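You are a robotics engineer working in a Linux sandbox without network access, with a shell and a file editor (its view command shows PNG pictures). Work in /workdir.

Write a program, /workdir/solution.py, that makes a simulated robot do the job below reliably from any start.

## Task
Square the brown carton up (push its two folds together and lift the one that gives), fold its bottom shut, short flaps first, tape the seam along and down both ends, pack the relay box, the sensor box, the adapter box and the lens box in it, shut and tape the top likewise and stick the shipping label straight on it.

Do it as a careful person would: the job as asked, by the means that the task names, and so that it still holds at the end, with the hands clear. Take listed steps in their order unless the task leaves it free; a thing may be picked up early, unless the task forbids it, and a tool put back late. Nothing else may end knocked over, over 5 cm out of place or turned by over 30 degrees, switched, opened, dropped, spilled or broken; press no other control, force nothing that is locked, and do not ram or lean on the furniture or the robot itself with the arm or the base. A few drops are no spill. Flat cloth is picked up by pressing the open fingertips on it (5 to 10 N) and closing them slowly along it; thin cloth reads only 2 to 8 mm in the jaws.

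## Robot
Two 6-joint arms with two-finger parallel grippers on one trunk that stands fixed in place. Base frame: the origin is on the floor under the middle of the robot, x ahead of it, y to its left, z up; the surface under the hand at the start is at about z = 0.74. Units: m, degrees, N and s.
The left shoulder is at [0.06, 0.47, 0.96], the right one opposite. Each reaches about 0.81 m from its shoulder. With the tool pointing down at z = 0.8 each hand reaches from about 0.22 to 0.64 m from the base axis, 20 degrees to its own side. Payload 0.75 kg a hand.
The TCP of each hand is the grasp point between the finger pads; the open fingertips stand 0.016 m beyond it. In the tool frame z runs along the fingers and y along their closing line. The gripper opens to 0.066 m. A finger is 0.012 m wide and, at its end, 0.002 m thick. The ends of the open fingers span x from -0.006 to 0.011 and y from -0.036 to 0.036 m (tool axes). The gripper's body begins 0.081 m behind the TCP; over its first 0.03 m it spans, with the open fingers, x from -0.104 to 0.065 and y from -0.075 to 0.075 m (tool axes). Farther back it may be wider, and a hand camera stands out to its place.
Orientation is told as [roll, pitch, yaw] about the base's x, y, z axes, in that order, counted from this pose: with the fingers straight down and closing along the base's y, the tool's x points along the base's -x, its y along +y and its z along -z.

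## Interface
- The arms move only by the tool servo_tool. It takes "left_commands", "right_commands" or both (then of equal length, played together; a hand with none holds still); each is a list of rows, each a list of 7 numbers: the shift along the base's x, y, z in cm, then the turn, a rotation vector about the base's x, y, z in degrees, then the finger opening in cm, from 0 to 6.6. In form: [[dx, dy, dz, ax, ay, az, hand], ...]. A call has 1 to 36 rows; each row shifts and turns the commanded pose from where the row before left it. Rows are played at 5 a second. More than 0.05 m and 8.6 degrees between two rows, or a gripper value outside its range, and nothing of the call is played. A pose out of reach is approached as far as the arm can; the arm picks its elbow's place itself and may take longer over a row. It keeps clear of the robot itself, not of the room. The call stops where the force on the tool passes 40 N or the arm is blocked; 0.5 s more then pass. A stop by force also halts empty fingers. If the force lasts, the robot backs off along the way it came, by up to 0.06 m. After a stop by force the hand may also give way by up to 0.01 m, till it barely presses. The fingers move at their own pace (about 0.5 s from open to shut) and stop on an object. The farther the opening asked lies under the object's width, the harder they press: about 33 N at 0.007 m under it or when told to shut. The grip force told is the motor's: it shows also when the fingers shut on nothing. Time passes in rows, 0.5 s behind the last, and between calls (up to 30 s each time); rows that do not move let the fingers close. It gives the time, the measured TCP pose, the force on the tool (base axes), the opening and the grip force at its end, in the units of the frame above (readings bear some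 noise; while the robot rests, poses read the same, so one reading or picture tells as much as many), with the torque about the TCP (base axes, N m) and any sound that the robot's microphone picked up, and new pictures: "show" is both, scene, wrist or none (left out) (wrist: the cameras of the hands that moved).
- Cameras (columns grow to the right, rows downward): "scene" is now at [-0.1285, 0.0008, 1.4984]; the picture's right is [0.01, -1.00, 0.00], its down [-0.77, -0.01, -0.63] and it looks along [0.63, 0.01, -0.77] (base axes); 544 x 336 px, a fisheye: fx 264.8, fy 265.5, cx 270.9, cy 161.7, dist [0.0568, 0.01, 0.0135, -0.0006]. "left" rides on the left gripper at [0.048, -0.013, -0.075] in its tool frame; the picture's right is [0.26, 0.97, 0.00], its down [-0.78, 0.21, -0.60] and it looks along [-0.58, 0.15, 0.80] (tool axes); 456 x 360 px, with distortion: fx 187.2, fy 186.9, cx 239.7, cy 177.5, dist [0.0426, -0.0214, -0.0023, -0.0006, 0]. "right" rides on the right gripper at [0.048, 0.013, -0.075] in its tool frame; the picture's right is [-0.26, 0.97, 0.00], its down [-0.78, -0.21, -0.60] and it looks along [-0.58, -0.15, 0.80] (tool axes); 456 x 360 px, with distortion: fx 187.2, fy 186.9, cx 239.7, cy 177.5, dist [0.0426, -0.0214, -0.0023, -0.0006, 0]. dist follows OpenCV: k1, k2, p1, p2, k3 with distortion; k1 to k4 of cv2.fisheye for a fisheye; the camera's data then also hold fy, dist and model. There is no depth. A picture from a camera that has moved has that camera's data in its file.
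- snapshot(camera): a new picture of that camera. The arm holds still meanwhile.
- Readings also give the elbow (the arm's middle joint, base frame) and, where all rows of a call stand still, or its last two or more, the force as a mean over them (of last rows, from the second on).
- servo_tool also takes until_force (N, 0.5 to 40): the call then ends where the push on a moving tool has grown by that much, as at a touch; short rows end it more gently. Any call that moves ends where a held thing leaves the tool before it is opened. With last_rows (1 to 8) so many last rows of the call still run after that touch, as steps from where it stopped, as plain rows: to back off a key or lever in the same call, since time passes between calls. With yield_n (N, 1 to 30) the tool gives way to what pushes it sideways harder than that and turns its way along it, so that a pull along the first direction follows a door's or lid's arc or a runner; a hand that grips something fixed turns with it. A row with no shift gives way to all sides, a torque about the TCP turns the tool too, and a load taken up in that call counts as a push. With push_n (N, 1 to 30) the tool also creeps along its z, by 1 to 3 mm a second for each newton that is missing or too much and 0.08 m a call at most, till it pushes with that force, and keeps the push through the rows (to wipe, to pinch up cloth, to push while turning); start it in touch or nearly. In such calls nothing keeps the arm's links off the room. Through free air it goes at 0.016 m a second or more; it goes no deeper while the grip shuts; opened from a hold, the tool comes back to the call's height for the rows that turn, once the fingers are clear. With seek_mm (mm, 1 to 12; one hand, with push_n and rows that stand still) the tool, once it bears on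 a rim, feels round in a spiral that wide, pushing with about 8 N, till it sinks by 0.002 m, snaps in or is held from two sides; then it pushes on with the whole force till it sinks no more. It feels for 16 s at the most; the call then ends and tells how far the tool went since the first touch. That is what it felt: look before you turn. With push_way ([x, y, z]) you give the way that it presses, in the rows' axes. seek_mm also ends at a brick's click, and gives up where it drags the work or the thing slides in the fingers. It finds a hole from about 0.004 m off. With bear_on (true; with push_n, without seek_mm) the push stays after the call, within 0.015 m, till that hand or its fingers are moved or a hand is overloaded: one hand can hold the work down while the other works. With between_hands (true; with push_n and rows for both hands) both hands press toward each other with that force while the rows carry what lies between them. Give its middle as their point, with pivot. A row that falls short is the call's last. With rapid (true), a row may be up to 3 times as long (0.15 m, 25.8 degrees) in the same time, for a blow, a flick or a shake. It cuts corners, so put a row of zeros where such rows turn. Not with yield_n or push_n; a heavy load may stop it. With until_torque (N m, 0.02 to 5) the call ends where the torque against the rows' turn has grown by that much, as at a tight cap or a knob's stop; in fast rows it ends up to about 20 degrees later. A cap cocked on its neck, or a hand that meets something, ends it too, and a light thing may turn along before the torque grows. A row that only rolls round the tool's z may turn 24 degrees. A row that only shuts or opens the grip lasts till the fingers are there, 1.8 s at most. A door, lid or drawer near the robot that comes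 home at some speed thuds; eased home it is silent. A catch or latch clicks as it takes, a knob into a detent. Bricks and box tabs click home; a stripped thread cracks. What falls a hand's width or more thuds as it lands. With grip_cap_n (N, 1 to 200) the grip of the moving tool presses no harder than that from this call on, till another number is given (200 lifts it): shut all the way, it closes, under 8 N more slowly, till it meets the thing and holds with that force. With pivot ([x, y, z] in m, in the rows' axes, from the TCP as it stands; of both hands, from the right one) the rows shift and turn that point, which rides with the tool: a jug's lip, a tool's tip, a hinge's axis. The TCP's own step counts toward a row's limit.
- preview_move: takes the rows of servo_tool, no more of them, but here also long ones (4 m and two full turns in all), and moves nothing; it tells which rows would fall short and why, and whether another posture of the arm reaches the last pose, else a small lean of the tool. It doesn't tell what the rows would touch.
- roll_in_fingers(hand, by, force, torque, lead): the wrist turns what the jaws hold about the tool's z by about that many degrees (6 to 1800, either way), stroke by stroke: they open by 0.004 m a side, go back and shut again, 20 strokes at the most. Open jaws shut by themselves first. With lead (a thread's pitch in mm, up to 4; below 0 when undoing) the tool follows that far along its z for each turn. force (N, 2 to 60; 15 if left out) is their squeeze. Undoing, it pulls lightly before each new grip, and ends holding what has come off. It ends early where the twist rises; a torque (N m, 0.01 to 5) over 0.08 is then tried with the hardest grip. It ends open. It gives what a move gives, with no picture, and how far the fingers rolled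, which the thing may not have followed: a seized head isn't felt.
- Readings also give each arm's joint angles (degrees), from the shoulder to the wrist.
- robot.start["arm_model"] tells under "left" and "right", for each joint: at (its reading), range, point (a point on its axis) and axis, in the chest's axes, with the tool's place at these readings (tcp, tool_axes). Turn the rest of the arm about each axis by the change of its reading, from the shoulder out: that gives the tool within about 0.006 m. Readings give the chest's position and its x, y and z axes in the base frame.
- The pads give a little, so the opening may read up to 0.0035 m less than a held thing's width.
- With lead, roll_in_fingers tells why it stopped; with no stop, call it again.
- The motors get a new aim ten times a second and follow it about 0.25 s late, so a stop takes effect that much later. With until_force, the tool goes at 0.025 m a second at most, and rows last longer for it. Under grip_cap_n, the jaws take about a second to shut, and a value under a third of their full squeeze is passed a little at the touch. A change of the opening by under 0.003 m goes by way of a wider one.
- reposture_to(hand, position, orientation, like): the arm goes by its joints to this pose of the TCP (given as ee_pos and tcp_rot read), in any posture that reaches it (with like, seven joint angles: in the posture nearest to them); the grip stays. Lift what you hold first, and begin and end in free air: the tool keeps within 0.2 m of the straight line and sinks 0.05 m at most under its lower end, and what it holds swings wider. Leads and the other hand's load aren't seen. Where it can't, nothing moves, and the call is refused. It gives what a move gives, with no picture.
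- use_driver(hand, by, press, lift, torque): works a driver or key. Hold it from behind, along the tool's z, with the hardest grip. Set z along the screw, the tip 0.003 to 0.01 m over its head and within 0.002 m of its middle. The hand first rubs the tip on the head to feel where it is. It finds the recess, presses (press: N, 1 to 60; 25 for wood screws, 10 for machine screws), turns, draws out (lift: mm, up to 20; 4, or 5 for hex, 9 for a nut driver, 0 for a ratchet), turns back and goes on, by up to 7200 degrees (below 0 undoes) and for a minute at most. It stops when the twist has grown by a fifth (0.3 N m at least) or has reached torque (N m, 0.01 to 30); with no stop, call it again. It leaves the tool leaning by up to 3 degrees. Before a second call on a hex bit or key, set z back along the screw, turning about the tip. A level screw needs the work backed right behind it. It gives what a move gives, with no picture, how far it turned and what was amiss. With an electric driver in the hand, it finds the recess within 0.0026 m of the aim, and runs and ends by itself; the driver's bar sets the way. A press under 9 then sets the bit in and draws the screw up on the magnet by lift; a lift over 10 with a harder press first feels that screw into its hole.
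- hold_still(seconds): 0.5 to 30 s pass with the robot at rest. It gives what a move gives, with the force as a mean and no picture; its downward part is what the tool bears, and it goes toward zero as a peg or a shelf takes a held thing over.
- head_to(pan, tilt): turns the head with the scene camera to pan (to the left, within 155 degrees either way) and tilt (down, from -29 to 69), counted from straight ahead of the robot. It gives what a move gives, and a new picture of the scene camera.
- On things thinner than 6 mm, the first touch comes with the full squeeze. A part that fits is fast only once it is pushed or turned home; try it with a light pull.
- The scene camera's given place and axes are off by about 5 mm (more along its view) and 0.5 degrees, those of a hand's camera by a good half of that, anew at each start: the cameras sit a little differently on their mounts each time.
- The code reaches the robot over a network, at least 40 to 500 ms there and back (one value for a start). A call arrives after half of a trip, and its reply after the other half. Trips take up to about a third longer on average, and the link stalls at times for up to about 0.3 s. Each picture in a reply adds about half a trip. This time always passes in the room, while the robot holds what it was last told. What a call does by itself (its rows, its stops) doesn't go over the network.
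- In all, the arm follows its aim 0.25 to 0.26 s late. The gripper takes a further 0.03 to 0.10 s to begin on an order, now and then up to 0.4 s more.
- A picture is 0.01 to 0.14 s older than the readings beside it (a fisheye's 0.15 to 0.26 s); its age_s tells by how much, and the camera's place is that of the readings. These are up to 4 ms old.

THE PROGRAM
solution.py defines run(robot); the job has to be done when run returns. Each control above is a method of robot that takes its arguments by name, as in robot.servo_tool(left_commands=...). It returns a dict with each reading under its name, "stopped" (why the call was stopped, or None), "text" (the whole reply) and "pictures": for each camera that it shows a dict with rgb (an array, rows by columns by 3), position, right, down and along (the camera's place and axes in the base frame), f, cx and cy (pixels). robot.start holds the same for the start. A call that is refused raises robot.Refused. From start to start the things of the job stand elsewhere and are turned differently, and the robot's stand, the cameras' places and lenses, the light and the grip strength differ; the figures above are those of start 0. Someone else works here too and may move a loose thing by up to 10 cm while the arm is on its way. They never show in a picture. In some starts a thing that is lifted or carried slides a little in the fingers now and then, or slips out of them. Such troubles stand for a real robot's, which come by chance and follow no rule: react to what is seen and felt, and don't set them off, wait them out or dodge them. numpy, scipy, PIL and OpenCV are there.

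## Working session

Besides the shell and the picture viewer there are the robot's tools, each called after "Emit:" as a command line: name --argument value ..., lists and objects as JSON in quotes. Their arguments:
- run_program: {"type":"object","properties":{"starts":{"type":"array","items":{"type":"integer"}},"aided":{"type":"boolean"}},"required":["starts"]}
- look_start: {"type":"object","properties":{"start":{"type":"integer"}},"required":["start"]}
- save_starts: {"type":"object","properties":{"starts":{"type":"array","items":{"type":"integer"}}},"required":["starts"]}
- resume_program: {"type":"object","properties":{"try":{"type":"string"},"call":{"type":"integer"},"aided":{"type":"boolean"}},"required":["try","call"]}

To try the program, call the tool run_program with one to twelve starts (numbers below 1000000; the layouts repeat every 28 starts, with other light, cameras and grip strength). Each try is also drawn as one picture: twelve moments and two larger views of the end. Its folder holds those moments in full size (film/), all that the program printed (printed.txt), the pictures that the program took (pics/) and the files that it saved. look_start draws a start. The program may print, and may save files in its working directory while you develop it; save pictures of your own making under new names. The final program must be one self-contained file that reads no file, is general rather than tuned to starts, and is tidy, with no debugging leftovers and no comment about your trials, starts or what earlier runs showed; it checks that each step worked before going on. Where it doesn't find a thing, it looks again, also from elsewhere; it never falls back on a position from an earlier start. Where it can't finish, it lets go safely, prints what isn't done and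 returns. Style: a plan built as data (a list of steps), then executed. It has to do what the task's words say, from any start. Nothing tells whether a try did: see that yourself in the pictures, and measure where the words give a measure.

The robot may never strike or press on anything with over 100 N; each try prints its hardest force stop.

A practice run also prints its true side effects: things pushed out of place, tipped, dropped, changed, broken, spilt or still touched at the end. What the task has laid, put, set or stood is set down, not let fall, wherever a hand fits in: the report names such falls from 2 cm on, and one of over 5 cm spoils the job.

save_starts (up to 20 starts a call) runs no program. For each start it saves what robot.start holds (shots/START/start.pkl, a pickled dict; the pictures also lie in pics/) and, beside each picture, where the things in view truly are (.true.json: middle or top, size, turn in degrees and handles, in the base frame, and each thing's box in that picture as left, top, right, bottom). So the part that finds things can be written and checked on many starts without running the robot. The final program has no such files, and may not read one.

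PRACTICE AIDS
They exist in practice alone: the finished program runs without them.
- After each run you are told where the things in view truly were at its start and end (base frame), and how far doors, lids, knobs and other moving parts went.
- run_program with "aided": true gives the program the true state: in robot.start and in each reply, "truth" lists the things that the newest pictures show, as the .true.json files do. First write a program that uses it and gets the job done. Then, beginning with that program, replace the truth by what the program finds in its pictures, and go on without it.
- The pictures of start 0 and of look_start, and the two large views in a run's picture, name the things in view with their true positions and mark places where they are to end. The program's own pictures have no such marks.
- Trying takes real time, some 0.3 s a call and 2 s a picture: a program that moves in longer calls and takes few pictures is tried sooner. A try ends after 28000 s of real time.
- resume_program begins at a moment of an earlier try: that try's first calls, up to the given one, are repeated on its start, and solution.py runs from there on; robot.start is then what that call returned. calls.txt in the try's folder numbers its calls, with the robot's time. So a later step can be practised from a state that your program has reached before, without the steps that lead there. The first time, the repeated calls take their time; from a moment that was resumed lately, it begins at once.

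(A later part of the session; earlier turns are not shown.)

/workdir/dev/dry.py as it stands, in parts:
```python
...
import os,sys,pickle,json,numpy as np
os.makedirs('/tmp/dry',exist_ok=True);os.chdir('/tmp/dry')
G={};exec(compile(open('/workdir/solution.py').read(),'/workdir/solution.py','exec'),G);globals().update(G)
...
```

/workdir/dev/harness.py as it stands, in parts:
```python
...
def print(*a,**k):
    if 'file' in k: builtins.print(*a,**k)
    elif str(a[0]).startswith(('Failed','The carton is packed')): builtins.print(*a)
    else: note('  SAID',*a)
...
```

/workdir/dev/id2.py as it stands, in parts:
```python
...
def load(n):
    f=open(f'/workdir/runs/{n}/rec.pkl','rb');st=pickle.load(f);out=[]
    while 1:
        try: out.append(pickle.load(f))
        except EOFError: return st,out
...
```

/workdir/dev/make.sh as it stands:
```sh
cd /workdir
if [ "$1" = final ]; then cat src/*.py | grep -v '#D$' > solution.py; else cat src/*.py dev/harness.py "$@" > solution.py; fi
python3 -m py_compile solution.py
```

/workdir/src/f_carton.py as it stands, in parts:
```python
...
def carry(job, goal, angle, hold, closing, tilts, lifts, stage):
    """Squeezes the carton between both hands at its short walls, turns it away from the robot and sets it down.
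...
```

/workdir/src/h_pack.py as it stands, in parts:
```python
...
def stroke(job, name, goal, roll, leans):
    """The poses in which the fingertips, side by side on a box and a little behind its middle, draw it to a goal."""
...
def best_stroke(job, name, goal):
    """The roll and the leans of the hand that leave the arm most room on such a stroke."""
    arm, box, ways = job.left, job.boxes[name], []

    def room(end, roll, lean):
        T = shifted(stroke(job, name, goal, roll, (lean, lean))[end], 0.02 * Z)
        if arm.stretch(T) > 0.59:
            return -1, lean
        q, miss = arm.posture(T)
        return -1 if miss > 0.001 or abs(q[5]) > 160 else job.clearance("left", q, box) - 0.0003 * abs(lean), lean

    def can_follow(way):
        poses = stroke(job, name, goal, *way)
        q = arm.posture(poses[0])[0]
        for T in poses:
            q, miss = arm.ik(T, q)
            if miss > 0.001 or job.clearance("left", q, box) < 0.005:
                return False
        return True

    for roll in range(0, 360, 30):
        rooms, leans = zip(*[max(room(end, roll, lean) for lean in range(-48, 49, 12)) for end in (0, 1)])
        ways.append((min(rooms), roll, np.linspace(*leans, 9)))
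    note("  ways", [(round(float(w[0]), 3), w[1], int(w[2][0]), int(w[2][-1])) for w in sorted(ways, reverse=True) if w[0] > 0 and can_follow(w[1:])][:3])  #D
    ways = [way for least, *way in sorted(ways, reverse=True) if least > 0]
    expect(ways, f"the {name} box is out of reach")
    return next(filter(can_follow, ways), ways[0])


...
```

```bash
cd /workdir && sed -i "s#os.makedirs('/tmp/dry',exist_ok=True);os.chdir('/tmp/dry')#D='/tmp/dry%d'%os.getpid();os.makedirs(D,exist_ok=True);os.chdir(D)#" dev/dry.py && seq 0 17 | OMP_NUM_THREADS=1 xargs -P2 -I{} sh -c 'python3 dev/dry.py {} 1.5 > /tmp/dry_{}.txt 2>&1'; for s in $(seq 0 17); do echo "-- $s $(grep -c 'SET STR' /tmp/dry_$s.txt) $(grep -h pitch /tmp/dry_$s.txt | cut -c8-16) $(grep -h ways /tmp/dry_$s.txt | awk '{print $3,$4,$5,$6}' | tr '\n' ' ')"; awk '/ == /{h=$0;next} /IK|EXPECT|TROUBLE|Error|route.* -0\.0[1-9]/{k=h $2 $3; if(!(k in s)){s[k]=1; print substr(h,1,45), "|", $0}}' /tmp/dry_$s.txt | cut -c1-140 | head -7; done
```

```text
-- 0 1 pitch 35  [(0.056, 60, -12, 24), [(0.022, 30, -48, 36)] 
#128 == spread the long top flaps t=410 19:31 | #130 IK left 0.0058 [ 66.  25.  92.   3.  30. 174.]
#223 == turn it another quarter t=706 19:31:2 | #226 IK right 0.0 [ 60.  19. 122.  47.   8.  16.]
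-- 1 1 pitch 15  [(0.038, 300, -12, -24), [(0.042, 30, -36, 36), 
#121 == turn the carton upright t=385 19:31:2 | #123 IK left 0.0 [  55.    8.  128.  112.    9. -119.]
#142 == pack the sensor box t=451 19:31:23 | #146 IK travel left 0.0133 [  61.   43.   42.  -15.   72. -174.]
#142 == pack the sensor box t=451 19:31:23 | #147 IK left 0.0046 [  60.   46.   41.  -14.   73. -174.]
#172 == set the carton straight t=542 19:31:2 | #175 IK left 0.0126 [  60.   22.  129. -174.   19.  174.]
-- 2 1 pitch 35  [(0.039, 300, -24, -24), [(0.033, 210, 36, 36), 
#264 == stick the label on t=828 19:31:38 | #265 IK travel left 0.0086 [  62.   -9.  132.   -2.   27. -174.]
#264 == stick the label on t=828 19:31:38 | #268 IK left 0.0023 [  62.   -4.  131.   -3.   23. -174.]
-- 3 1 pitch 15  [(0.036, 120, 12, 12), [(0.037, 30, -24, 36), 
#134 == pack the relay box t=429 19:31:35 | #139 IK left 0.0357 [ 56.  68.  12.  15.  88. 167.]
#142 == pack the sensor box t=449 19:31:35 | #146 IK travel left 0.0047 [ 60.  45.  42. -14.  63. 174.]
#142 == pack the sensor box t=449 19:31:35 | #147 IK left 0.0852 [ 59.  68.  14. -11.  81. 170.]
#223 == turn it another quarter t=704 19:31:4 | #225 IK right 0.0 [ 61.  12. 134.  81.  10. -25.]
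#258 == stick the label on t=816 19:31:42 | #258 IK travel right 0.2093 [  42.   68.    4.  -96. -101.   69.]
#258 == stick the label on t=816 19:31:42 | #258 EXPECT the right hand cannot reach where it has to go
#258 == stick the label on t=816 19:31:42 | #260 IK right 0.0267 [  42.   68.    4.  -96. -101.   70.]
-- 4 1 pitch 35  [(0.05, 90, 36, 24), [(0.028, 0, -36, 24), 
#142 == pack the sensor box t=449 19:31:45 | #146 IK travel left 0.0049 [ 61.  43.  42. -13.  73. 174.]
#142 == pack the sensor box t=449 19:31:45 | #147 IK left 0.0022 [ 59.  64.  36. -12.  70. 174.]
-- 5 1 pitch 20  [(0.04, 60, 36, 24), [(0.037, 270, -24, -36), [(0.009, 30, -36, 36)] 
#167 == pack the lens box t=526 19:31:54 | #172 IK left 0.0314 [ 54.  68.  13.   5. 110. -37.]
#198 == tape the top seam from one end t=626  | #206 IK right 0.0 [ 28. -21. 140.  51.  15.  -6.]
#226 == turn it another quarter t=712 19:31:5 | #228 IK right 0.0 [ 62.  14. 131.  75.   9. -16.]
#261 == stick the label on t=824 19:31:57 | #262 IK travel left 0.0055 [  62.   -6.  129.   -3.   27. -174.]
#261 == stick the label on t=824 19:31:57 | #265 IK left 0.0025 [  62.    4.  125.   -3.   20. -174.]
-- 6 2 pitch 15  [(0.056, 90, 24, 12), [(0.014, 60, -48, 12)] 
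#131 == pack the relay box t=420 19:31:56 | #136 IK left 0.0482 [ 56.  68.   9.  16.  94. 154.]
#139 == pack the sensor box t=440 19:31:57 | #144 IK left 0.035 [ 58.  68.  16.  -8.  79. 154.]
#150 == pack the adapter box t=473 19:31:58 | #158 IK left 0.0428 [ 56.  68.  14. -15.  98. -22.]
#161 == pack the lens box t=506 19:32:00 | #166 IK left 0.0136 [ 53.  68.   8.  10. 109. -18.]
-- 7 1 pitch 30  [(0.059, 60, -12, 24), [(0.019, 30, -48, 36), 
#60 == tape the bottom seam from one end t=20 | #63 IK right 0.0022 [  19.   26.   65.   -1.   79. -174.]
#60 == tape the bottom seam from one end t=20 | #75 IK travel right 0.0035 [  19.   32.   54.   -0.   90. -174.]
#95 == tape the bottom seam from the other en | #98 IK right 0.0022 [  19.   26.   65.   -1.   79. -174.]
#95 == tape the bottom seam from the other en | #112 IK travel right 0.0035 [  19.   32.   54.   -0.   90. -174.]
#192 == tape the top seam from one end t=611  | #195 IK right 0.0022 [  19.   26.   65.   -1.   79. -174.]
#192 == tape the top seam from one end t=611  | #207 IK travel right 0.0035 [  19.   32.   54.   -0.   90. -174.]
#227 == tape the top seam from the other end  | #230 IK right 0.0022 [  19.   26.   65.   -1.   79. -174.]
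-- 8 1 pitch 15  [(0.025, 300, -36, -24), [(0.044, 240, 36, 24), 
#213 == turn the carton a quarter round t=691 | #215 IK right 0.0 [ 58.  11. 135.  85.   9. -27.]
#220 == turn it another quarter t=711 19:32:1 | #222 IK right 0.0 [ 62.  16. 127.  56.   6.   8.]
-- 9 2 pitch 35  [(0.051, 90, 36, 24), 
-- 10 1 pitch 35  [(0.047, 270, -12, -24), [(0.027, 0, -36, 24), 
#140 == pack the sensor box t=444 19:32:20 | #145 IK left 0.0086 [ 62.  68.  20. -10.  78. 166.]
#221 == turn it another quarter t=699 19:32:2 | #223 IK right 0.0 [ 68.  14. 130.  51.   3.  17.]
-- 11 1 pitch 30  [(0.03, 270, -36, -36), []    
#121 == turn the carton upright t=382 19:32:2 | #124 IK left 0.002 [ 55.  18. 140. 174.  57. -49.]
#164 == pack the lens box t=515 19:32:29 | #169 IK left 0.0092 [ 57.  68.  18.   4. 108. -39.]
#195 == tape the top seam from one end t=615  | #203 IK right 0.0 [ 30. -16. 132.  30.  18.  12.]
#216 == turn the carton a quarter round t=682 | #218 IK right 0.0 [ 61.  14. 130.  46.   3.  23.]
#223 == turn it another quarter t=703 19:32:3 | #225 IK right 0.0 [ 61.  13. 132.  78.   7. -17.]
-- 12 1  [(0.012, 90, 48, 24), []    ways), ways[0])   
#0 == calibrate the arms and cameras t=0 19:3 | #5 IK travel left 0.0067 [ 78.  68.   4. -35. 103.  -6.]
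#64 == tape the bottom seam from one end t=20 | #64 IK travel right 0.0029 [   9.   20.  112.   -1.   43. -174.]
#64 == tape the bottom seam from one end t=20 | #65 IK right 0.0028 [   9.   20.  112.   -1.   42. -174.]
#99 == tape the bottom seam from the other en | #99 IK travel right 0.0029 [   9.   20.  112.   -1.   43. -174.]
#99 == tape the bottom seam from the other en | #100 IK right 0.0028 [   9.   20.  112.   -1.   42. -174.]
#122 == turn the carton upright t=378 19:32:3 | #125 IK left 0.0042 [ 55.  18. 141. 174.  57. -49.]
#152 == pack the sensor box t=484 19:32:34 | #152 EXPECT the sensor box is out of reach
-- 13 1 pitch 30  [(0.045, 120, 24, 36), [(0.015, 60, -48, -24), 
#258 == stick the label on t=811 19:32:44 | #259 IK travel left 0.0098 [  65.   -6.  129.   -2.   27. -174.]
#258 == stick the label on t=811 19:32:44 | #262 IK left 0.0029 [  65.   -1.  127.   -2.   23. -174.]
-- 14 1 pitch 15  [(0.035, 120, 24, 12), [(0.03, 210, 48, 48), 
#131 == pack the relay box t=424 19:32:41 | #136 IK left 0.0432 [ 55.  68.  13.  16.  90. 155.]
#161 == pack the lens box t=507 19:32:44 | #166 IK left 0.0043 [ 52.  68.   4.   7. 110. -31.]
#255 == stick the label on t=805 19:32:47 | #262 IK right 0.0045 [  33.   57.   57. -121. -104.  -26.]
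#264 == clear the hands t=838 19:32:47 | #264 IK right 0.0295 [  30.   54.   55. -121. -104.  -22.]
-- 15 1 pitch 15  [(0.036, 90, 48, 12), [(0.04, 210, 48, 36), 
-- 16 2 pitch 15  [(0.048, 270, -24, -36), [(0.046, 60, -24, -24), [(0.036, 270, -48, -36), 
#81 == turn the carton a quarter round t=267  | #81 IK travel left 0.0073 [  35.   64.    7.   35.   98. -146.]
#81 == turn the carton a quarter round t=267  | #83 IK left 0.0246 [  35.   68.    4.   35.  101. -144.]
#118 == turn the carton upright t=381 19:32:5 | #121 IK left 0.0031 [ 55.  17. 140. 174.  54. -46.]
#125 == spread the long top flaps t=406 19:32 | #127 IK left 0.0051 [ 69.  24.  94.   3.  28. 174.]
#139 == pack the sensor box t=446 19:32:54 | #144 IK travel left 0.0069 [  64.   41.   45.  -15.   76. -174.]
#139 == pack the sensor box t=446 19:32:54 | #145 IK left 0.0027 [  64.   44.   44.  -14.   76. -174.]
#173 == set the carton straight t=547 19:32:5 | #173 IK travel left 0.0031 [  58.    0.  140.  174.    8. -174.]
-- 17 1 pitch 15  [(0.049, 90, 12, 36), [(0.044, 30, -36, 36), 
#139 == pack the sensor box t=442 19:33:02 | #144 IK left 0.0027 [ 62.  42.  51. -12.  77. 174.]
#213 == turn the carton a quarter round t=679 | #215 IK right 0.0 [ 57.  13. 132.  79.  10. -21.]
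#220 == turn it another quarter t=699 19:33:0 | #222 IK right 0.0 [ 58.  14. 130.  73.   9. -14.]
```

```bash
cd /workdir && sed -i 's/range(-48, 49, 12)/range(-60, 61, 12)/' src/h_pack.py && sh dev/make.sh && printf "11\n12\n5\n6\n" | OMP_NUM_THREADS=1 xargs -P2 -I{} sh -c 'python3 dev/dry.py {} > /tmp/dry_{}.txt 2>&1'; for s in 11 12 5 6; do echo -- $s; grep -E "ways|draw |IK|EXPECT|Error|pitch" /tmp/dry_$s.txt | cut -c1-130 | head -12; done; python3 - <<'EOF'
import json
for s in (11,12):
    for t in json.load(open(f'/workdir/shots/{s}/pics/000_scene.true.json'))['things']:
        if not t['name'].startswith('brown carton '): print(s,t['name'],t.get('centre') or t.get('top'),t.get('yaw'))
EOF
```

```text
-- 11
#150 == draw the lens box near t=472 19:33:29
#150   ways [(0.03, 270, -36, -36), (0.03, 90, 36, 24), (0.025, 120, 24, 12)]
#152   draw (607.0 162.0 740.0 y3.0) (340.0 190.0 740.0 y0.0)
#153   ways [(0.044, 30, -36, 24), (0.024, 60, -36, 24)]
#155   draw (642.0 80.0 740.0 y-81.0) (460.0 210.0 740.0 y0.0)
#251   pitch 30 [np.float64(-0.026), np.float64(-0.012), np.float64(0.001), 0.012, 0.012]
-- 12
#5 IK travel left 0.0067 [ 78.  68.   4. -35. 103.  -6.]
#64 IK travel right 0.0029 [   9.   20.  112.   -1.   43. -174.]
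#65 IK right 0.0028 [   9.   20.  112.   -1.   42. -174.]
#66 IK right 0.0022 [   9.   26.  113.   -1.   36. -174.]
#67 IK right 0.0051 [   9.   18.   93.   -1.   59. -174.]
#79 IK travel right 0.0071 [   8.   18.   75.   -0.   81. -174.]
#80 IK right 0.0023 [   8.   19.   79.   -0.   77. -174.]
#81 IK right 0.006 [   9.   21.   94.   -0.   60. -174.]
#82 IK right 0.0023 [   9.   23.  114.   -1.   38. -174.]
#99 IK travel right 0.0029 [   9.   20.  112.   -1.   43. -174.]
#100 IK right 0.0028 [   9.   20.  112.   -1.   42. -174.]
#101 IK right 0.0022 [   9.   26.  113.   -1.   36. -174.]
-- 5
#150 == draw the lens box near t=470 19:33:39
#150   ways [(0.037, 270, -24, -36), (0.037, 90, 24, 24), (0.031, 300, -12, -24)]
#152   draw (623.0 210.0 740.0 y23.0) (340.0 190.0 740.0 y0.0)
#153   ways [(0.03, 30, -36, 24), (0.029, 0, -36, 24), (0.013, 60, -36, 24)]
#155   draw (632.0 107.0 740.0 y-60.0) (460.0 210.0 740.0 y0.0)
#251   pitch 30 [np.float64(0.003), np.float64(0.005), np.float64(0.008), 0.012, 0.012]
-- 6
#147 == draw the lens box near t=465 19:33:41
#147   ways [(0.053, 90, 24, 24), (0.05, 240, 0, -36), (0.05, 60, 0, 24)]
#149   draw (567.0 222.0 740.0 y6.0) (340.0 190.0 740.0 y0.0)
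#150   ways [(0.044, 30, -36, 24), (0.044, 60, -36, 24)]
#152   draw (654.0 118.0 740.0 y-85.0) (460.0 210.0 740.0 y0.0)
#248   pitch 15 [0.012, 0.012, 0.012, 0.012, 0.012]
11 relay box [0.49, 0.22, 0.755] 7.0
11 sensor box [0.326, 0.218, 0.756] -4.0
11 adapter box [0.642, 0.08, 0.757] -81.0
11 lens box [0.607, 0.162, 0.762] 3.0
11 shipping label [0.604, -0.097, 0.815] -107.0
11 red tape gun [0.525, -0.286, 0.769] 5.0
11 label feeder [0.629, -0.105, 0.777] -107.0
12 brown carton [0.385, -0.096, 0.742] -55.0
12 relay box [0.464, 0.136, 0.755] -4.0
12 sensor box [0.312, 0.078, 0.756] -1.0
12 adapter box [0.636, -0.066, 0.757] -63.0
12 lens box [0.568, 0.128, 0.762] 20.0
12 shipping label [0.654, -0.202, 0.815] -83.0
12 red tape gun [0.496, -0.387, 0.769] 4.0
```

```bash
cd /workdir && sh dev/make.sh && cp -r src dev/src050
```

```text
(no output)
```

Emit:
run_program --starts '[4,5,6,8,11,14,17,18,10,15,13,19]' --aided true

```text
start 4: the program ran to its end; ended at 970 s after 429 calls; force stops 0; side effects: none; picture: runs/050_start4/film.png
truly, at the start (base frame, m): brown carton middle [0.345, 0.023, 0.742], turned -81.0 degrees; relay box middle [0.482, 0.182, 0.755], turned 3.0 degrees; brown carton inside top [0.301, 0.016, 0.818], turned -81.0 degrees; sensor box middle [0.356, 0.232, 0.756], turned 0.0 degrees; adapter box middle [0.606, 0.094, 0.757], turned -72.0 degrees; lens box middle [0.643, 0.211, 0.762], turned 10.0 degrees; shipping label middle [0.659, -0.119, 0.815], turned -70.0 degrees; brown carton back wall middle [0.368, -0.125, 0.751], turned to 178.0 degrees (shut 90.0, open 0.0); brown carton back bottom flap middle [0.28, -0.139, 0.751], turned to 0.0 degrees (shut 90.0, open 0.0); brown carton left wall middle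 [0.341, 0.053, 0.748], turned to 2.0 degrees (shut 90.0, open 0.0); brown carton back top flap middle [0.456, -0.112, 0.751], turned to 0.0 degrees (shut 90.0, open 0.0); brown carton front bottom flap middle [0.257, 0.009, 0.742], turned to 0.0 degrees (shut 90.0, open 0.0); brown carton left bottom flap middle [0.257, 0.04, 0.748], turned to 0.0 degrees (shut 90.0, open 0.0); brown carton left top flap middle [0.425, 0.066, 0.748], turned to 0.0 degrees (shut 90.0, open 0.0); brown carton front top flap middle [0.433, 0.036, 0.742], turned to 0.0 degrees (shut 90.0, open 0.0); red tape gun middle [0.451, -0.302, 0.769], turned 9.0 degrees
truly, at the end (base frame, m): brown carton middle [0.41, 0.114, 0.792], turned -71.0 degrees; shipping label middle [0.315, 0.069, 0.845], turned 19.0 degrees; brown carton right top flap middle [0.36, 0.027, 0.839], turned to 90.0 degrees (shut 90.0, open 0.0); brown carton right wall middle [0.371, -0.01, 0.792], turned to 92.0 degrees (shut 90.0, open 0.0); brown carton back top flap middle [0.299, 0.081, 0.843], turned to 90.3 degrees (shut 90.0, open 0.0); brown carton front top flap middle [0.374, 0.101, 0.843], turned to 90.3 degrees (shut 90.0, open 0.0); brown carton back wall middle [0.263, 0.069, 0.792], turned to 88.0 degrees (shut 90.0, open 0.0); brown carton left top flap middle [0.313, 0.156, 0.839], turned to 90.0 degrees (shut 90.0, open 0.0); brown carton left wall middle [0.302, 0.192, 0.792], turned to 92.0 degrees (shut 90.0, open 0.0); red tape gun middle [0.451, -0.306, 0.769], turned 8.0 degrees; label feeder middle [0.684, -0.11, 0.777], turned -70.0 degrees
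truly, parts that move: brown carton back wall turns from 90 (shut) to 0 (open) degrees: 178 at the start, 45 to 178 on the way, 88 at the end; brown carton back bottom flap turns from 90 (shut) to 0 (open) degrees: 0 at the start, -0.3 to 90.3 on the way, 90 at the end; brown carton left wall turns from 90 (shut) to 0 (open) degrees: 2 at the start, 2 to 135 on the way, 92 at the end; brown carton back top flap turns from 90 (shut) to 0 (open) degrees: 0 at the start, -62.6 to 90.3 on the way, 90.3 at the end; brown carton front bottom flap turns from 90 (shut) to 0 (open) degrees: 0 at the start, 0 to 90.3 on the way, 90 at the end; brown carton left bottom flap turns from 90 (shut) to 0 (open) degrees: 0 at the start, 0 to 138.2 on the way, 89.7 at the end; brown carton left top flap turns from 90 (shut) to 0 (open) degrees: 0 at the start, 0 to 118.4 on the way, 90 at the end; brown carton front top flap turns from 90 (shut) to 0 (open) degrees: 0 at the start, -64.1 to 90.3 on the way, 90.3 at the end
The carton is packed, taped and labelled.

start 5: the program ran to its end; ended at 916 s after 423 calls; force stops 0; side effects: none; picture: runs/050_start5/film.png
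truly, at the start (base frame, m): brown carton middle [0.402, 0.022, 0.742], turned -109.0 degrees; relay box middle [0.474, 0.197, 0.755], turned -1.0 degrees; brown carton inside top [0.36, 0.036, 0.818], turned -109.0 degrees; sensor box middle [0.35, 0.23, 0.756], turned 15.0 degrees; adapter box middle [0.632, 0.107, 0.757], turned -60.0 degrees; lens box middle [0.623, 0.21, 0.762], turned 23.0 degrees; shipping label middle [0.672, -0.107, 0.815], turned -105.0 degrees; brown carton back bottom flap middle [0.269, -0.091, 0.751], turned to 0.0 degrees (shut 90.0, open 0.0); brown carton back wall middle [0.353, -0.12, 0.751], turned to 178.0 degrees (shut 90.0, open 0.0); brown carton back top flap middle [0.437, -0.149, 0.751], turned to 0.0 degrees (shut 90.0, open 0.0); brown carton front bottom flap middle [0.318, 0.051, 0.742], turned to 0.0 degrees (shut 90.0, open 0.0); brown carton left bottom flap middle [0.332, 0.078, 0.748], turned to 0.0 degrees (shut 90.0, open 0.0); brown carton left wall middle [0.412, 0.05, 0.748], turned to 2.0 degrees (shut 90.0, open 0.0); brown carton front top flap middle [0.486, -0.008, 0.742], turned to 0.0 degrees (shut 90.0, open 0.0); brown carton left top flap middle [0.492, 0.022, 0.748], turned to 0.0 degrees (shut 90.0, open 0.0); red tape gun middle [0.464, -0.293, 0.769], turned 2.0 degrees
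truly, at the end (base frame, m): brown carton middle [0.414, 0.109, 0.792], turned -72.0 degrees; shipping label middle [0.321, 0.059, 0.845], turned 18.0 degrees; brown carton right top flap middle [0.363, 0.023, 0.839], turned to 90.0 degrees (shut 90.0, open 0.0); brown carton right wall middle [0.374, -0.013, 0.792], turned to 92.2 degrees (shut 90.0, open 0.0); brown carton back top flap middle [0.303, 0.079, 0.843], turned to 90.3 degrees (shut 90.0, open 0.0); brown carton front top flap middle [0.378, 0.097, 0.843], turned to 90.3 degrees (shut 90.0, open 0.0); brown carton back wall middle [0.267, 0.067, 0.792], turned to 87.8 degrees (shut 90.0, open 0.0); brown carton left top flap middle [0.317, 0.153, 0.839], turned to 90.0 degrees (shut 90.0, open 0.0); red tape gun middle [0.469, -0.295, 0.769], turned 0.0 degrees; brown carton left wall middle [0.306, 0.189, 0.792], turned to 92.2 degrees (shut 90.0, open 0.0); label feeder middle [0.697, -0.113, 0.777], turned -105.0 degrees
truly, parts that move: brown carton back bottom flap turns from 90 (shut) to 0 (open) degrees: 0 at the start, -0.5 to 90.3 on the way, 90 at the end; brown carton back wall turns from 90 (shut) to 0 (open) degrees: 178 at the start, 45 to 178 on the way, 87.8 at the end; brown carton back top flap turns from 90 (shut) to 0 (open) degrees: 0 at the start, -59.7 to 90.3 on the way, 90.3 at the end; brown carton front bottom flap turns from 90 (shut) to 0 (open) degrees: 0 at the start, 0 to 90.3 on the way, 90 at the end; brown carton left bottom flap turns from 90 (shut) to 0 (open) degrees: 0 at the start, 0 to 139.6 on the way, 89.7 at the end; brown carton left wall turns from 90 (shut) to 0 (open) degrees: 2 at the start, 2 to 135 on the way, 92.2 at the end; brown carton front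 top flap turns from 90 (shut) to 0 (open) degrees: 0 at the start, -64.9 to 90.3 on the way, 90.3 at the end; brown carton left top flap turns from 90 (shut) to 0 (open) degrees: 0 at the start, 0 to 122.8 on the way, 90 at the end
The carton is packed, taped and labelled.

start 6: the program ran to its end; ended at 897 s after 419 calls; force stops 0; side effects: none; picture: runs/050_start6/film.png
truly, at the start (base frame, m): brown carton middle [0.405, 0.027, 0.742], turned -103.0 degrees; relay box middle [0.461, 0.19, 0.755], turned 6.0 degrees; brown carton inside top [0.362, 0.037, 0.818], turned -103.0 degrees; sensor box middle [0.334, 0.202, 0.756], turned -26.0 degrees; adapter box middle [0.654, 0.118, 0.757], turned -85.0 degrees; lens box middle [0.567, 0.222, 0.762], turned 6.0 degrees; shipping label middle [0.609, -0.105, 0.815], turned -76.0 degrees; brown carton back wall middle [0.371, -0.119, 0.751], turned to 178.0 degrees (shut 90.0, open 0.0); brown carton back bottom flap middle [0.285, -0.099, 0.751], turned to 0.0 degrees (shut 90.0, open 0.0); brown carton back top flap middle [0.458, -0.139, 0.751], turned to 0.0 degrees (shut 90.0, open 0.0); brown carton front bottom flap middle [0.318, 0.047, 0.742], turned to 0.0 degrees (shut 90.0, open 0.0); brown carton left wall middle [0.412, 0.056, 0.748], turned to 2.0 degrees (shut 90.0, open 0.0); brown carton left bottom flap middle [0.329, 0.075, 0.748], turned to 0.0 degrees (shut 90.0, open 0.0); brown carton front top flap middle [0.492, 0.007, 0.742], turned to 0.0 degrees (shut 90.0, open 0.0); brown carton left top flap middle [0.495, 0.037, 0.748], turned to 0.0 degrees (shut 90.0, open 0.0); red tape gun middle [0.475, -0.295, 0.769], turned 1.0 degrees
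truly, at the end (base frame, m): brown carton middle [0.405, 0.115, 0.792], turned -72.0 degrees; shipping label middle [0.311, 0.069, 0.845], turned 17.0 degrees; brown carton right top flap middle [0.354, 0.028, 0.839], turned to 90.0 degrees (shut 90.0, open 0.0); brown carton right wall middle [0.365, -0.008, 0.792], turned to 92.0 degrees (shut 90.0, open 0.0); brown carton back top flap middle [0.294, 0.084, 0.843], turned to 90.3 degrees (shut 90.0, open 0.0); brown carton front top flap middle [0.369, 0.103, 0.843], turned to 90.3 degrees (shut 90.0, open 0.0); brown carton back wall middle [0.258, 0.072, 0.792], turned to 88.0 degrees (shut 90.0, open 0.0); brown carton left top flap middle [0.309, 0.158, 0.839], turned to 90.0 degrees (shut 90.0, open 0.0); brown carton left wall middle [0.298, 0.195, 0.792], turned to 92.0 degrees (shut 90.0, open 0.0); red tape gun middle [0.474, -0.296, 0.769], turned 1.0 degrees; label feeder middle [0.635, -0.099, 0.777], turned -76.0 degrees
truly, parts that move: brown carton back wall turns from 90 (shut) to 0 (open) degrees: 178 at the start, 45 to 178 on the way, 88 at the end; brown carton back bottom flap turns from 90 (shut) to 0 (open) degrees: 0 at the start, -0.6 to 90.3 on the way, 90 at the end; brown carton back top flap turns from 90 (shut) to 0 (open) degrees: 0 at the start, -59.4 to 90.3 on the way, 90.3 at the end; brown carton front bottom flap turns from 90 (shut) to 0 (open) degrees: 0 at the start, 0 to 90.3 on the way, 90 at the end; brown carton left wall turns from 90 (shut) to 0 (open) degrees: 2 at the start, 2 to 135 on the way, 92 at the end; brown carton left bottom flap turns from 90 (shut) to 0 (open) degrees: 0 at the start, 0 to 133 on the way, 89.7 at the end; brown carton front top flap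 turns from 90 (shut) to 0 (open) degrees: 0 at the start, -57.6 to 90.3 on the way, 90.3 at the end; brown carton left top flap turns from 90 (shut) to 0 (open) degrees: 0 at the start, 0 to 119.3 on the way, 90 at the end
The carton is packed, taped and labelled.

start 8: the program ran to its end; ended at 1123 s after 422 calls; force stops 0; side effects: none; picture: runs/050_start8/film.png
truly, at the start (base frame, m): relay box middle [0.481, 0.235, 0.755], turned 7.0 degrees; brown carton inside top [0.375, 0.046, 0.818], turned -113.0 degrees; sensor box middle [0.313, 0.198, 0.756], turned 7.0 degrees; adapter box middle [0.632, 0.083, 0.757], turned -107.0 degrees; lens box middle [0.654, 0.177, 0.762], turned -7.0 degrees; shipping label middle [0.61, -0.066, 0.815], turned -85.0 degrees; brown carton back wall middle [0.357, -0.11, 0.751], turned to 178.0 degrees (shut 90.0, open 0.0); brown carton back bottom flap middle [0.275, -0.075, 0.751], turned to 0.0 degrees (shut 90.0, open 0.0); brown carton back top flap middle [0.438, -0.144, 0.751], turned to 0.0 degrees (shut 90.0, open 0.0); brown carton front bottom flap middle [0.334, 0.063, 0.742], turned to 0.0 degrees (shut 90.0, open 0.0); brown carton left wall middle [0.427, 0.056, 0.748], turned to 2.0 degrees (shut 90.0, open 0.0); brown carton left bottom flap middle [0.349, 0.089, 0.748], turned to 0.0 degrees (shut 90.0, open 0.0); brown carton front top flap middle [0.497, -0.007, 0.742], turned to 0.0 degrees (shut 90.0, open 0.0); brown carton left top flap middle [0.505, 0.023, 0.748], turned to 0.0 degrees (shut 90.0, open 0.0); red tape gun middle [0.453, -0.309, 0.769], turned 7.0 degrees; label feeder middle [0.636, -0.064, 0.777], turned -85.0 degrees
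truly, at the end (base frame, m): brown carton middle [0.41, 0.11, 0.792], turned -71.0 degrees; shipping label middle [0.32, 0.063, 0.845], turned 18.0 degrees; brown carton right top flap middle [0.36, 0.023, 0.839], turned to 90.0 degrees (shut 90.0, open 0.0); brown carton right wall middle [0.371, -0.014, 0.792], turned to 92.2 degrees (shut 90.0, open 0.0); brown carton back top flap middle [0.299, 0.077, 0.843], turned to 90.3 degrees (shut 90.0, open 0.0); brown carton front top flap middle [0.373, 0.097, 0.843], turned to 90.2 degrees (shut 90.0, open 0.0); brown carton back wall middle [0.262, 0.065, 0.792], turned to 87.8 degrees (shut 90.0, open 0.0); brown carton left top flap middle [0.312, 0.152, 0.839], turned to 90.0 degrees (shut 90.0, open 0.0); brown carton left wall middle [0.301, 0.188, 0.792], turned to 92.2 degrees (shut 90.0, open 0.0); red tape gun middle [0.452, -0.311, 0.769], turned 5.0 degrees; label feeder middle [0.636, -0.064, 0.777], turned -85.0 degrees
truly, parts that move: brown carton back wall turns from 90 (shut) to 0 (open) degrees: 178 at the start, 45 to 178 on the way, 87.8 at the end; brown carton back bottom flap turns from 90 (shut) to 0 (open) degrees: 0 at the start, -0.6 to 90.3 on the way, 90 at the end; brown carton back top flap turns from 90 (shut) to 0 (open) degrees: 0 at the start, -58.1 to 90.3 on the way, 90.3 at the end; brown carton front bottom flap turns from 90 (shut) to 0 (open) degrees: 0 at the start, 0 to 90.3 on the way, 90 at the end; brown carton left wall turns from 90 (shut) to 0 (open) degrees: 2 at the start, 2 to 135 on the way, 92.2 at the end; brown carton left bottom flap turns from 90 (shut) to 0 (open) degrees: 0 at the start, 0 to 133.1 on the way, 89.7 at the end; brown carton front top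 flap turns from 90 (shut) to 0 (open) degrees: 0 at the start, -62.3 to 90.3 on the way, 90.2 at the end; brown carton left top flap turns from 90 (shut) to 0 (open) degrees: 0 at the start, 0 to 119.4 on the way, 90 at the end
The carton is packed, taped and labelled.

start 11: the program ran to its end; ended at 1097 s after 495 calls; force stops 0; side effects: none; picture: runs/050_start11/film.png
truly, at the start (base frame, m): relay box middle [0.49, 0.22, 0.755], turned 7.0 degrees; brown carton inside top [0.36, -0.003, 0.818], turned -98.0 degrees; sensor box middle [0.326, 0.218, 0.756], turned -4.0 degrees; adapter box middle [0.642, 0.08, 0.757], turned -81.0 degrees; lens box middle [0.607, 0.162, 0.762], turned 3.0 degrees; shipping label middle [0.604, -0.097, 0.815], turned -107.0 degrees; brown carton back wall middle [0.382, -0.157, 0.751], turned to 178.0 degrees (shut 90.0, open 0.0); brown carton back top flap middle [0.47, -0.17, 0.751], turned to 0.0 degrees (shut 90.0, open 0.0); brown carton back bottom flap middle [0.294, -0.145, 0.751], turned to 0.0 degrees (shut 90.0, open 0.0); brown carton left bottom flap middle [0.324, 0.033, 0.748], turned to 0.0 degrees (shut 90.0, open 0.0); red tape gun middle [0.525, -0.286, 0.769], turned 5.0 degrees; brown carton left wall middle [0.408, 0.021, 0.748], turned to 2.0 degrees (shut 90.0, open 0.0); brown carton front top flap middle [0.492, -0.022, 0.742], turned to 0.0 degrees (shut 90.0, open 0.0); brown carton front bottom flap middle [0.316, 0.004, 0.742], turned to 0.0 degrees (shut 90.0, open 0.0); brown carton left top flap middle [0.492, 0.008, 0.748], turned to 0.0 degrees (shut 90.0, open 0.0); label feeder middle [0.629, -0.105, 0.777], turned -107.0 degrees
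truly, at the end (base frame, m): brown carton middle [0.403, 0.114, 0.792], turned -71.0 degrees; shipping label middle [0.314, 0.062, 0.845], turned 19.0 degrees; brown carton right top flap middle [0.354, 0.027, 0.839], turned to 90.0 degrees (shut 90.0, open 0.0); brown carton right wall middle [0.365, -0.01, 0.792], turned to 92.2 degrees (shut 90.0, open 0.0); brown carton back top flap middle [0.292, 0.081, 0.843], turned to 90.3 degrees (shut 90.0, open 0.0); brown carton front top flap middle [0.367, 0.101, 0.843], turned to 90.3 degrees (shut 90.0, open 0.0); brown carton back wall middle [0.256, 0.069, 0.792], turned to 87.8 degrees (shut 90.0, open 0.0); brown carton left top flap middle [0.305, 0.156, 0.839], turned to 90.0 degrees (shut 90.0, open 0.0); brown carton left wall middle [0.294, 0.192, 0.792], turned to 92.2 degrees (shut 90.0, open 0.0); label feeder middle [0.629, -0.105, 0.777], turned -107.0 degrees; red tape gun middle [0.527, -0.288, 0.769], turned 4.0 degrees
truly, parts that move: brown carton back wall turns from 90 (shut) to 0 (open) degrees: 178 at the start, 45 to 178 on the way, 87.8 at the end; brown carton back top flap turns from 90 (shut) to 0 (open) degrees: 0 at the start, -61.1 to 90.3 on the way, 90.3 at the end; brown carton back bottom flap turns from 90 (shut) to 0 (open) degrees: 0 at the start, 0 to 90.3 on the way, 90 at the end; brown carton left bottom flap turns from 90 (shut) to 0 (open) degrees: 0 at the start, 0 to 141.2 on the way, 89.7 at the end; brown carton left wall turns from 90 (shut) to 0 (open) degrees: 2 at the start, 2 to 135 on the way, 92.2 at the end; brown carton front top flap turns from 90 (shut) to 0 (open) degrees: 0 at the start, -66.4 to 90.3 on the way, 90.3 at the end; brown carton front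 bottom flap turns from 90 (shut) to 0 (open) degrees: 0 at the start, 0 to 90.3 on the way, 90 at the end; brown carton left top flap turns from 90 (shut) to 0 (open) degrees: 0 at the start, 0 to 124.6 on the way, 90 at the end
The carton is packed, taped and labelled.

start 14: the program ran to its end; ended at 1049 s after 419 calls; force stops 1, the hardest at 44 N; side effects: none; picture: runs/050_start14/film.png
truly, at the start (base frame, m): brown carton middle [0.418, 0.018, 0.742], turned -87.0 degrees; relay box middle [0.49, 0.22, 0.755], turned -5.0 degrees; brown carton inside top [0.374, 0.015, 0.818], turned -87.0 degrees; sensor box middle [0.319, 0.216, 0.756], turned 1.0 degrees; adapter box middle [0.653, 0.1, 0.757], turned -93.0 degrees; lens box middle [0.618, 0.192, 0.762], turned -25.0 degrees; shipping label middle [0.638, -0.061, 0.815], turned -68.0 degrees; brown carton back bottom flap middle [0.338, -0.137, 0.751], turned to 0.0 degrees (shut 90.0, open 0.0); brown carton front bottom flap middle [0.329, 0.013, 0.742], turned to 0.0 degrees (shut 90.0, open 0.0); brown carton left bottom flap middle [0.332, 0.043, 0.748], turned to 0.0 degrees (shut 90.0, open 0.0); brown carton back wall middle [0.427, -0.132, 0.751], turned to 178.0 degrees (shut 90.0, open 0.0); brown carton left wall middle [0.416, 0.048, 0.748], turned to 2.0 degrees (shut 90.0, open 0.0); brown carton left top flap middle [0.501, 0.053, 0.748], turned to 0.0 degrees (shut 90.0, open 0.0); brown carton back top flap middle [0.515, -0.127, 0.751], turned to 0.0 degrees (shut 90.0, open 0.0); brown carton front top flap middle [0.507, 0.023, 0.742], turned to 0.0 degrees (shut 90.0, open 0.0); red tape gun middle [0.466, -0.31, 0.769], turned 4.0 degrees
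truly, at the end (base frame, m): brown carton middle [0.393, 0.116, 0.792], turned -68.0 degrees; shipping label middle [0.3, 0.062, 0.845], turned 21.0 degrees; brown carton right top flap middle [0.348, 0.026, 0.839], turned to 90.0 degrees (shut 90.0, open 0.0); brown carton right wall middle [0.361, -0.01, 0.792], turned to 92.2 degrees (shut 90.0, open 0.0); brown carton back top flap middle [0.284, 0.077, 0.843], turned to 90.3 degrees (shut 90.0, open 0.0); brown carton front top flap middle [0.357, 0.101, 0.843], turned to 90.3 degrees (shut 90.0, open 0.0); brown carton back wall middle [0.248, 0.063, 0.792], turned to 87.8 degrees (shut 90.0, open 0.0); brown carton left top flap middle [0.293, 0.152, 0.839], turned to 90.0 degrees (shut 90.0, open 0.0); brown carton left wall middle [0.28, 0.188, 0.792], turned to 92.2 degrees (shut 90.0, open 0.0); red tape gun middle [0.464, -0.311, 0.769], turned 4.0 degrees; label feeder middle [0.662, -0.051, 0.777], turned -68.0 degrees
truly, parts that move: brown carton back bottom flap turns from 90 (shut) to 0 (open) degrees: 0 at the start, 0 to 90.3 on the way, 90 at the end; brown carton front bottom flap turns from 90 (shut) to 0 (open) degrees: 0 at the start, 0 to 90.3 on the way, 90 at the end; brown carton left bottom flap turns from 90 (shut) to 0 (open) degrees: 0 at the start, 0 to 137 on the way, 89.7 at the end; brown carton back wall turns from 90 (shut) to 0 (open) degrees: 178 at the start, 45 to 178 on the way, 87.8 at the end; brown carton left wall turns from 90 (shut) to 0 (open) degrees: 2 at the start, 2 to 135 on the way, 92.2 at the end; brown carton left top flap turns from 90 (shut) to 0 (open) degrees: 0 at the start, 0 to 121.4 on the way, 90 at the end; brown carton back top flap turns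 from 90 (shut) to 0 (open) degrees: 0 at the start, -61.2 to 90.3 on the way, 90.3 at the end; brown carton front top flap turns from 90 (shut) to 0 (open) degrees: 0 at the start, -64.3 to 90.3 on the way, 90.3 at the end
The carton is packed, taped and labelled.

start 17: the program ran to its end; ended at 640 s after 310 calls; force stops 0; side effects: none; picture: runs/050_start17/film.png
truly, at the start (base frame, m): relay box middle [0.47, 0.22, 0.755], turned 3.0 degrees; brown carton inside top [0.365, 0.03, 0.818], turned -90.0 degrees; sensor box middle [0.335, 0.22, 0.756], turned -2.0 degrees; adapter box middle [0.605, 0.08, 0.757], turned -86.0 degrees; lens box middle [0.595, 0.21, 0.762], turned -5.0 degrees; shipping label middle [0.635, -0.115, 0.815], turned -90.0 degrees; brown carton back bottom flap middle [0.321, -0.12, 0.751], turned to 0.0 degrees (shut 90.0, open 0.0); brown carton back wall middle [0.41, -0.12, 0.751], turned to 178.0 degrees (shut 90.0, open 0.0); brown carton front bottom flap middle [0.321, 0.03, 0.742], turned to 0.0 degrees (shut 90.0, open 0.0); brown carton left bottom flap middle [0.325, 0.06, 0.748], turned to 0.0 degrees (shut 90.0, open 0.0); brown carton left wall middle [0.41, 0.06, 0.748], turned to 2.0 degrees (shut 90.0, open 0.0); brown carton back top flap middle [0.499, -0.12, 0.751], turned to 0.0 degrees (shut 90.0, open 0.0); brown carton front top flap middle [0.499, 0.03, 0.742], turned to 0.0 degrees (shut 90.0, open 0.0); brown carton left top flap middle [0.495, 0.06, 0.748], turned to 0.0 degrees (shut 90.0, open 0.0); red tape gun middle [0.459, -0.313, 0.769], turned 5.0 degrees; label feeder middle [0.661, -0.115, 0.777], turned -90.0 degrees
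truly, at the end (base frame, m): brown carton middle [0.277, -0.037, 0.792], turned 105.0 degrees; relay box middle [0.326, -0.064, 0.762], turned 105.0 degrees; brown carton inside top [0.351, -0.016, 0.748], turned 105.0 degrees; sensor box middle [0.395, -0.051, 0.763], turned 105.0 degrees; adapter box middle [0.37, 0.04, 0.764], turned -76.0 degrees; lens box middle [0.366, 0.186, 0.762], turned 25.0 degrees; shipping label middle [0.635, -0.115, 0.815], turned -90.0 degrees; brown carton right top flap middle [0.324, 0.083, 0.877], turned to -0.0 degrees (shut 90.0, open 0.0); brown carton back top flap middle [0.445, 0.003, 0.877], turned to -28.6 degrees (shut 90.0, open 0.0); brown carton right wall middle [0.324, 0.084, 0.792], turned to 92.4 degrees (shut 90.0, open 0.0); brown carton front top flap middle [0.259, -0.042, 0.876], turned to -30.1 degrees (shut 90.0, open 0.0); brown carton back wall middle [0.427, -0.002, 0.792], turned to 87.6 degrees (shut 90.0, open 0.0); brown carton right bottom flap middle [0.332, 0.046, 0.746], turned to 89.9 degrees (shut 90.0, open 0.0); brown carton left top flap middle [0.381, -0.123, 0.877], turned to -0.0 degrees (shut 90.0, open 0.0); brown carton left wall middle [0.381, -0.123, 0.792], turned to 92.4 degrees (shut 90.0, open 0.0); brown carton left bottom flap middle [0.372, -0.085, 0.746], turned to 89.9 degrees (shut 90.0, open 0.0)
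truly, parts that move: brown carton back bottom flap turns from 90 (shut) to 0 (open) degrees: 0 at the start, 0 to 90.3 on the way, 90.1 at the end; brown carton back wall turns from 90 (shut) to 0 (open) degrees: 178 at the start, 45 to 178 on the way, 87.6 at the end; brown carton front bottom flap turns from 90 (shut) to 0 (open) degrees: 0 at the start, 0 to 90.3 on the way, 90.2 at the end; brown carton left bottom flap turns from 90 (shut) to 0 (open) degrees: 0 at the start, 0 to 138.4 on the way, 89.9 at the end; brown carton left wall turns from 90 (shut) to 0 (open) degrees: 2 at the start, 2 to 135 on the way, 92.4 at the end; brown carton back top flap turns from 90 (shut) to 0 (open) degrees: 0 at the start, -62.2 to 1.2 on the way, -28.6 at the end; brown carton front top flap turns from 90 (shut) to 0 (open) degrees: 0 at the start, -64.7 to 2.4 on the way, -30.1 at the end; brown carton left top flap turns from 90 (shut) to 0 (open) degrees: 0 at the start, 0 to 0 on the way, -0 at the end
Failed: pack the lens box

start 18: the program ran to its end; ended at 980 s after 466 calls; force stops 1, the hardest at 46 N; side effects: none; picture: runs/050_start18/film.png
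truly, at the start (base frame, m): brown carton middle [0.41, 0.03, 0.742], turned -90.0 degrees; relay box middle [0.47, 0.22, 0.755], turned 3.0 degrees; brown carton inside top [0.365, 0.03, 0.818], turned -90.0 degrees; sensor box middle [0.335, 0.22, 0.756], turned -2.0 degrees; adapter box middle [0.605, 0.08, 0.757], turned -86.0 degrees; lens box middle [0.595, 0.21, 0.762], turned -5.0 degrees; shipping label middle [0.635, -0.115, 0.815], turned -90.0 degrees; brown carton back bottom flap middle [0.321, -0.12, 0.751], turned to 0.0 degrees (shut 90.0, open 0.0); brown carton back wall middle [0.41, -0.12, 0.751], turned to 178.0 degrees (shut 90.0, open 0.0); brown carton front bottom flap middle [0.321, 0.03, 0.742], turned to 0.0 degrees (shut 90.0, open 0.0); brown carton back top flap middle [0.499, -0.12, 0.751], turned to 0.0 degrees (shut 90.0, open 0.0); brown carton left bottom flap middle [0.325, 0.06, 0.748], turned to 0.0 degrees (shut 90.0, open 0.0); brown carton left wall middle [0.41, 0.06, 0.748], turned to 2.0 degrees (shut 90.0, open 0.0); brown carton front top flap middle [0.499, 0.03, 0.742], turned to 0.0 degrees (shut 90.0, open 0.0); red tape gun middle [0.459, -0.313, 0.769], turned 5.0 degrees; brown carton left top flap middle [0.495, 0.06, 0.748], turned to 0.0 degrees (shut 90.0, open 0.0)
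truly, at the end (base frame, m): brown carton middle [0.404, 0.116, 0.792], turned -69.0 degrees; shipping label middle [0.313, 0.064, 0.845], turned 21.0 degrees; brown carton right top flap middle [0.356, 0.027, 0.839], turned to 90.0 degrees (shut 90.0, open 0.0); brown carton right wall middle [0.368, -0.009, 0.792], turned to 92.0 degrees (shut 90.0, open 0.0); brown carton back top flap middle [0.294, 0.08, 0.843], turned to 90.3 degrees (shut 90.0, open 0.0); brown carton front top flap middle [0.368, 0.102, 0.843], turned to 90.2 degrees (shut 90.0, open 0.0); brown carton back wall middle [0.258, 0.067, 0.792], turned to 88.0 degrees (shut 90.0, open 0.0); brown carton left top flap middle [0.305, 0.155, 0.839], turned to 90.0 degrees (shut 90.0, open 0.0); brown carton left wall middle [0.293, 0.191, 0.792], turned to 92.0 degrees (shut 90.0, open 0.0); red tape gun middle [0.459, -0.313, 0.769], turned 5.0 degrees; label feeder middle [0.661, -0.115, 0.777], turned -90.0 degrees
truly, parts that move: brown carton back bottom flap turns from 90 (shut) to 0 (open) degrees: 0 at the start, 0 to 90.3 on the way, 90 at the end; brown carton back wall turns from 90 (shut) to 0 (open) degrees: 178 at the start, 45 to 178 on the way, 88 at the end; brown carton front bottom flap turns from 90 (shut) to 0 (open) degrees: 0 at the start, 0 to 90.3 on the way, 90 at the end; brown carton back top flap turns from 90 (shut) to 0 (open) degrees: 0 at the start, -63.7 to 90.3 on the way, 90.3 at the end; brown carton left bottom flap turns from 90 (shut) to 0 (open) degrees: 0 at the start, 0 to 138.7 on the way, 89.7 at the end; brown carton left wall turns from 90 (shut) to 0 (open) degrees: 2 at the start, 2 to 135 on the way, 92 at the end; brown carton front top flap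 turns from 90 (shut) to 0 (open) degrees: 0 at the start, -66.9 to 90.3 on the way, 90.2 at the end; brown carton left top flap turns from 90 (shut) to 0 (open) degrees: 0 at the start, 0 to 119.5 on the way, 90 at the end
The carton is packed, taped and labelled.

start 10: the program ran to its end; ended at 1011 s after 429 calls; force stops 0; side effects: none; picture: runs/050_start10/film.png
truly, at the start (base frame, m): brown carton middle [0.419, 0.025, 0.742], turned -72.0 degrees; relay box middle [0.467, 0.225, 0.755], turned -9.0 degrees; brown carton inside top [0.376, 0.011, 0.818], turned -72.0 degrees; sensor box middle [0.345, 0.191, 0.756], turned 4.0 degrees; adapter box middle [0.606, 0.07, 0.757], turned -65.0 degrees; lens box middle [0.592, 0.173, 0.762], turned 24.0 degrees; shipping label middle [0.675, -0.144, 0.815], turned -89.0 degrees; brown carton back bottom flap middle [0.379, -0.145, 0.751], turned to 0.0 degrees (shut 90.0, open 0.0); brown carton front bottom flap middle [0.334, -0.002, 0.742], turned to 0.0 degrees (shut 90.0, open 0.0); brown carton left bottom flap middle [0.329, 0.028, 0.748], turned to 0.0 degrees (shut 90.0, open 0.0); brown carton left wall middle [0.409, 0.053, 0.748], turned to 2.0 degrees (shut 90.0, open 0.0); brown carton left top flap middle [0.49, 0.079, 0.748], turned to 0.0 degrees (shut 90.0, open 0.0); brown carton back wall middle [0.464, -0.118, 0.751], turned to 178.0 degrees (shut 90.0, open 0.0); brown carton front top flap middle [0.503, 0.051, 0.742], turned to 0.0 degrees (shut 90.0, open 0.0); red tape gun middle [0.444, -0.292, 0.769], turned 1.0 degrees; brown carton back top flap middle [0.548, -0.091, 0.751], turned to 0.0 degrees (shut 90.0, open 0.0)
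truly, at the end (base frame, m): brown carton middle [0.406, 0.102, 0.792], turned -73.0 degrees; shipping label middle [0.313, 0.059, 0.846], turned 14.0 degrees; brown carton right top flap middle [0.353, 0.017, 0.839], turned to 90.0 degrees (shut 90.0, open 0.0); brown carton right wall middle [0.362, -0.02, 0.792], turned to 92.1 degrees (shut 90.0, open 0.0); brown carton back top flap middle [0.294, 0.074, 0.843], turned to 90.3 degrees (shut 90.0, open 0.0); brown carton front top flap middle [0.37, 0.091, 0.843], turned to 90.3 degrees (shut 90.0, open 0.0); brown carton back wall middle [0.257, 0.063, 0.792], turned to 87.9 degrees (shut 90.0, open 0.0); brown carton left top flap middle [0.311, 0.147, 0.839], turned to 90.0 degrees (shut 90.0, open 0.0); red tape gun middle [0.44, -0.292, 0.769], turned 0.0 degrees; brown carton left wall middle [0.301, 0.184, 0.792], turned to 92.1 degrees (shut 90.0, open 0.0); label feeder middle [0.701, -0.143, 0.777], turned -89.0 degrees
truly, parts that move: brown carton back bottom flap turns from 90 (shut) to 0 (open) degrees: 0 at the start, 0 to 90.3 on the way, 90 at the end; brown carton front bottom flap turns from 90 (shut) to 0 (open) degrees: 0 at the start, 0 to 90.3 on the way, 90 at the end; brown carton left bottom flap turns from 90 (shut) to 0 (open) degrees: 0 at the start, 0 to 132.1 on the way, 89.7 at the end; brown carton left wall turns from 90 (shut) to 0 (open) degrees: 2 at the start, 2 to 135 on the way, 92.1 at the end; brown carton left top flap turns from 90 (shut) to 0 (open) degrees: 0 at the start, 0 to 125.1 on the way, 90 at the end; brown carton back wall turns from 90 (shut) to 0 (open) degrees: 178 at the start, 45 to 178 on the way, 87.9 at the end; brown carton front top flap turns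 from 90 (shut) to 0 (open) degrees: 0 at the start, -64 to 90.3 on the way, 90.3 at the end; brown carton back top flap turns from 90 (shut) to 0 (open) degrees: 0 at the start, -64.3 to 90.3 on the way, 90.3 at the end
The carton is packed, taped and labelled.

start 15: the program ran to its end; ended at 1034 s after 434 calls; force stops 0; side effects: none; picture: runs/050_start15/film.png
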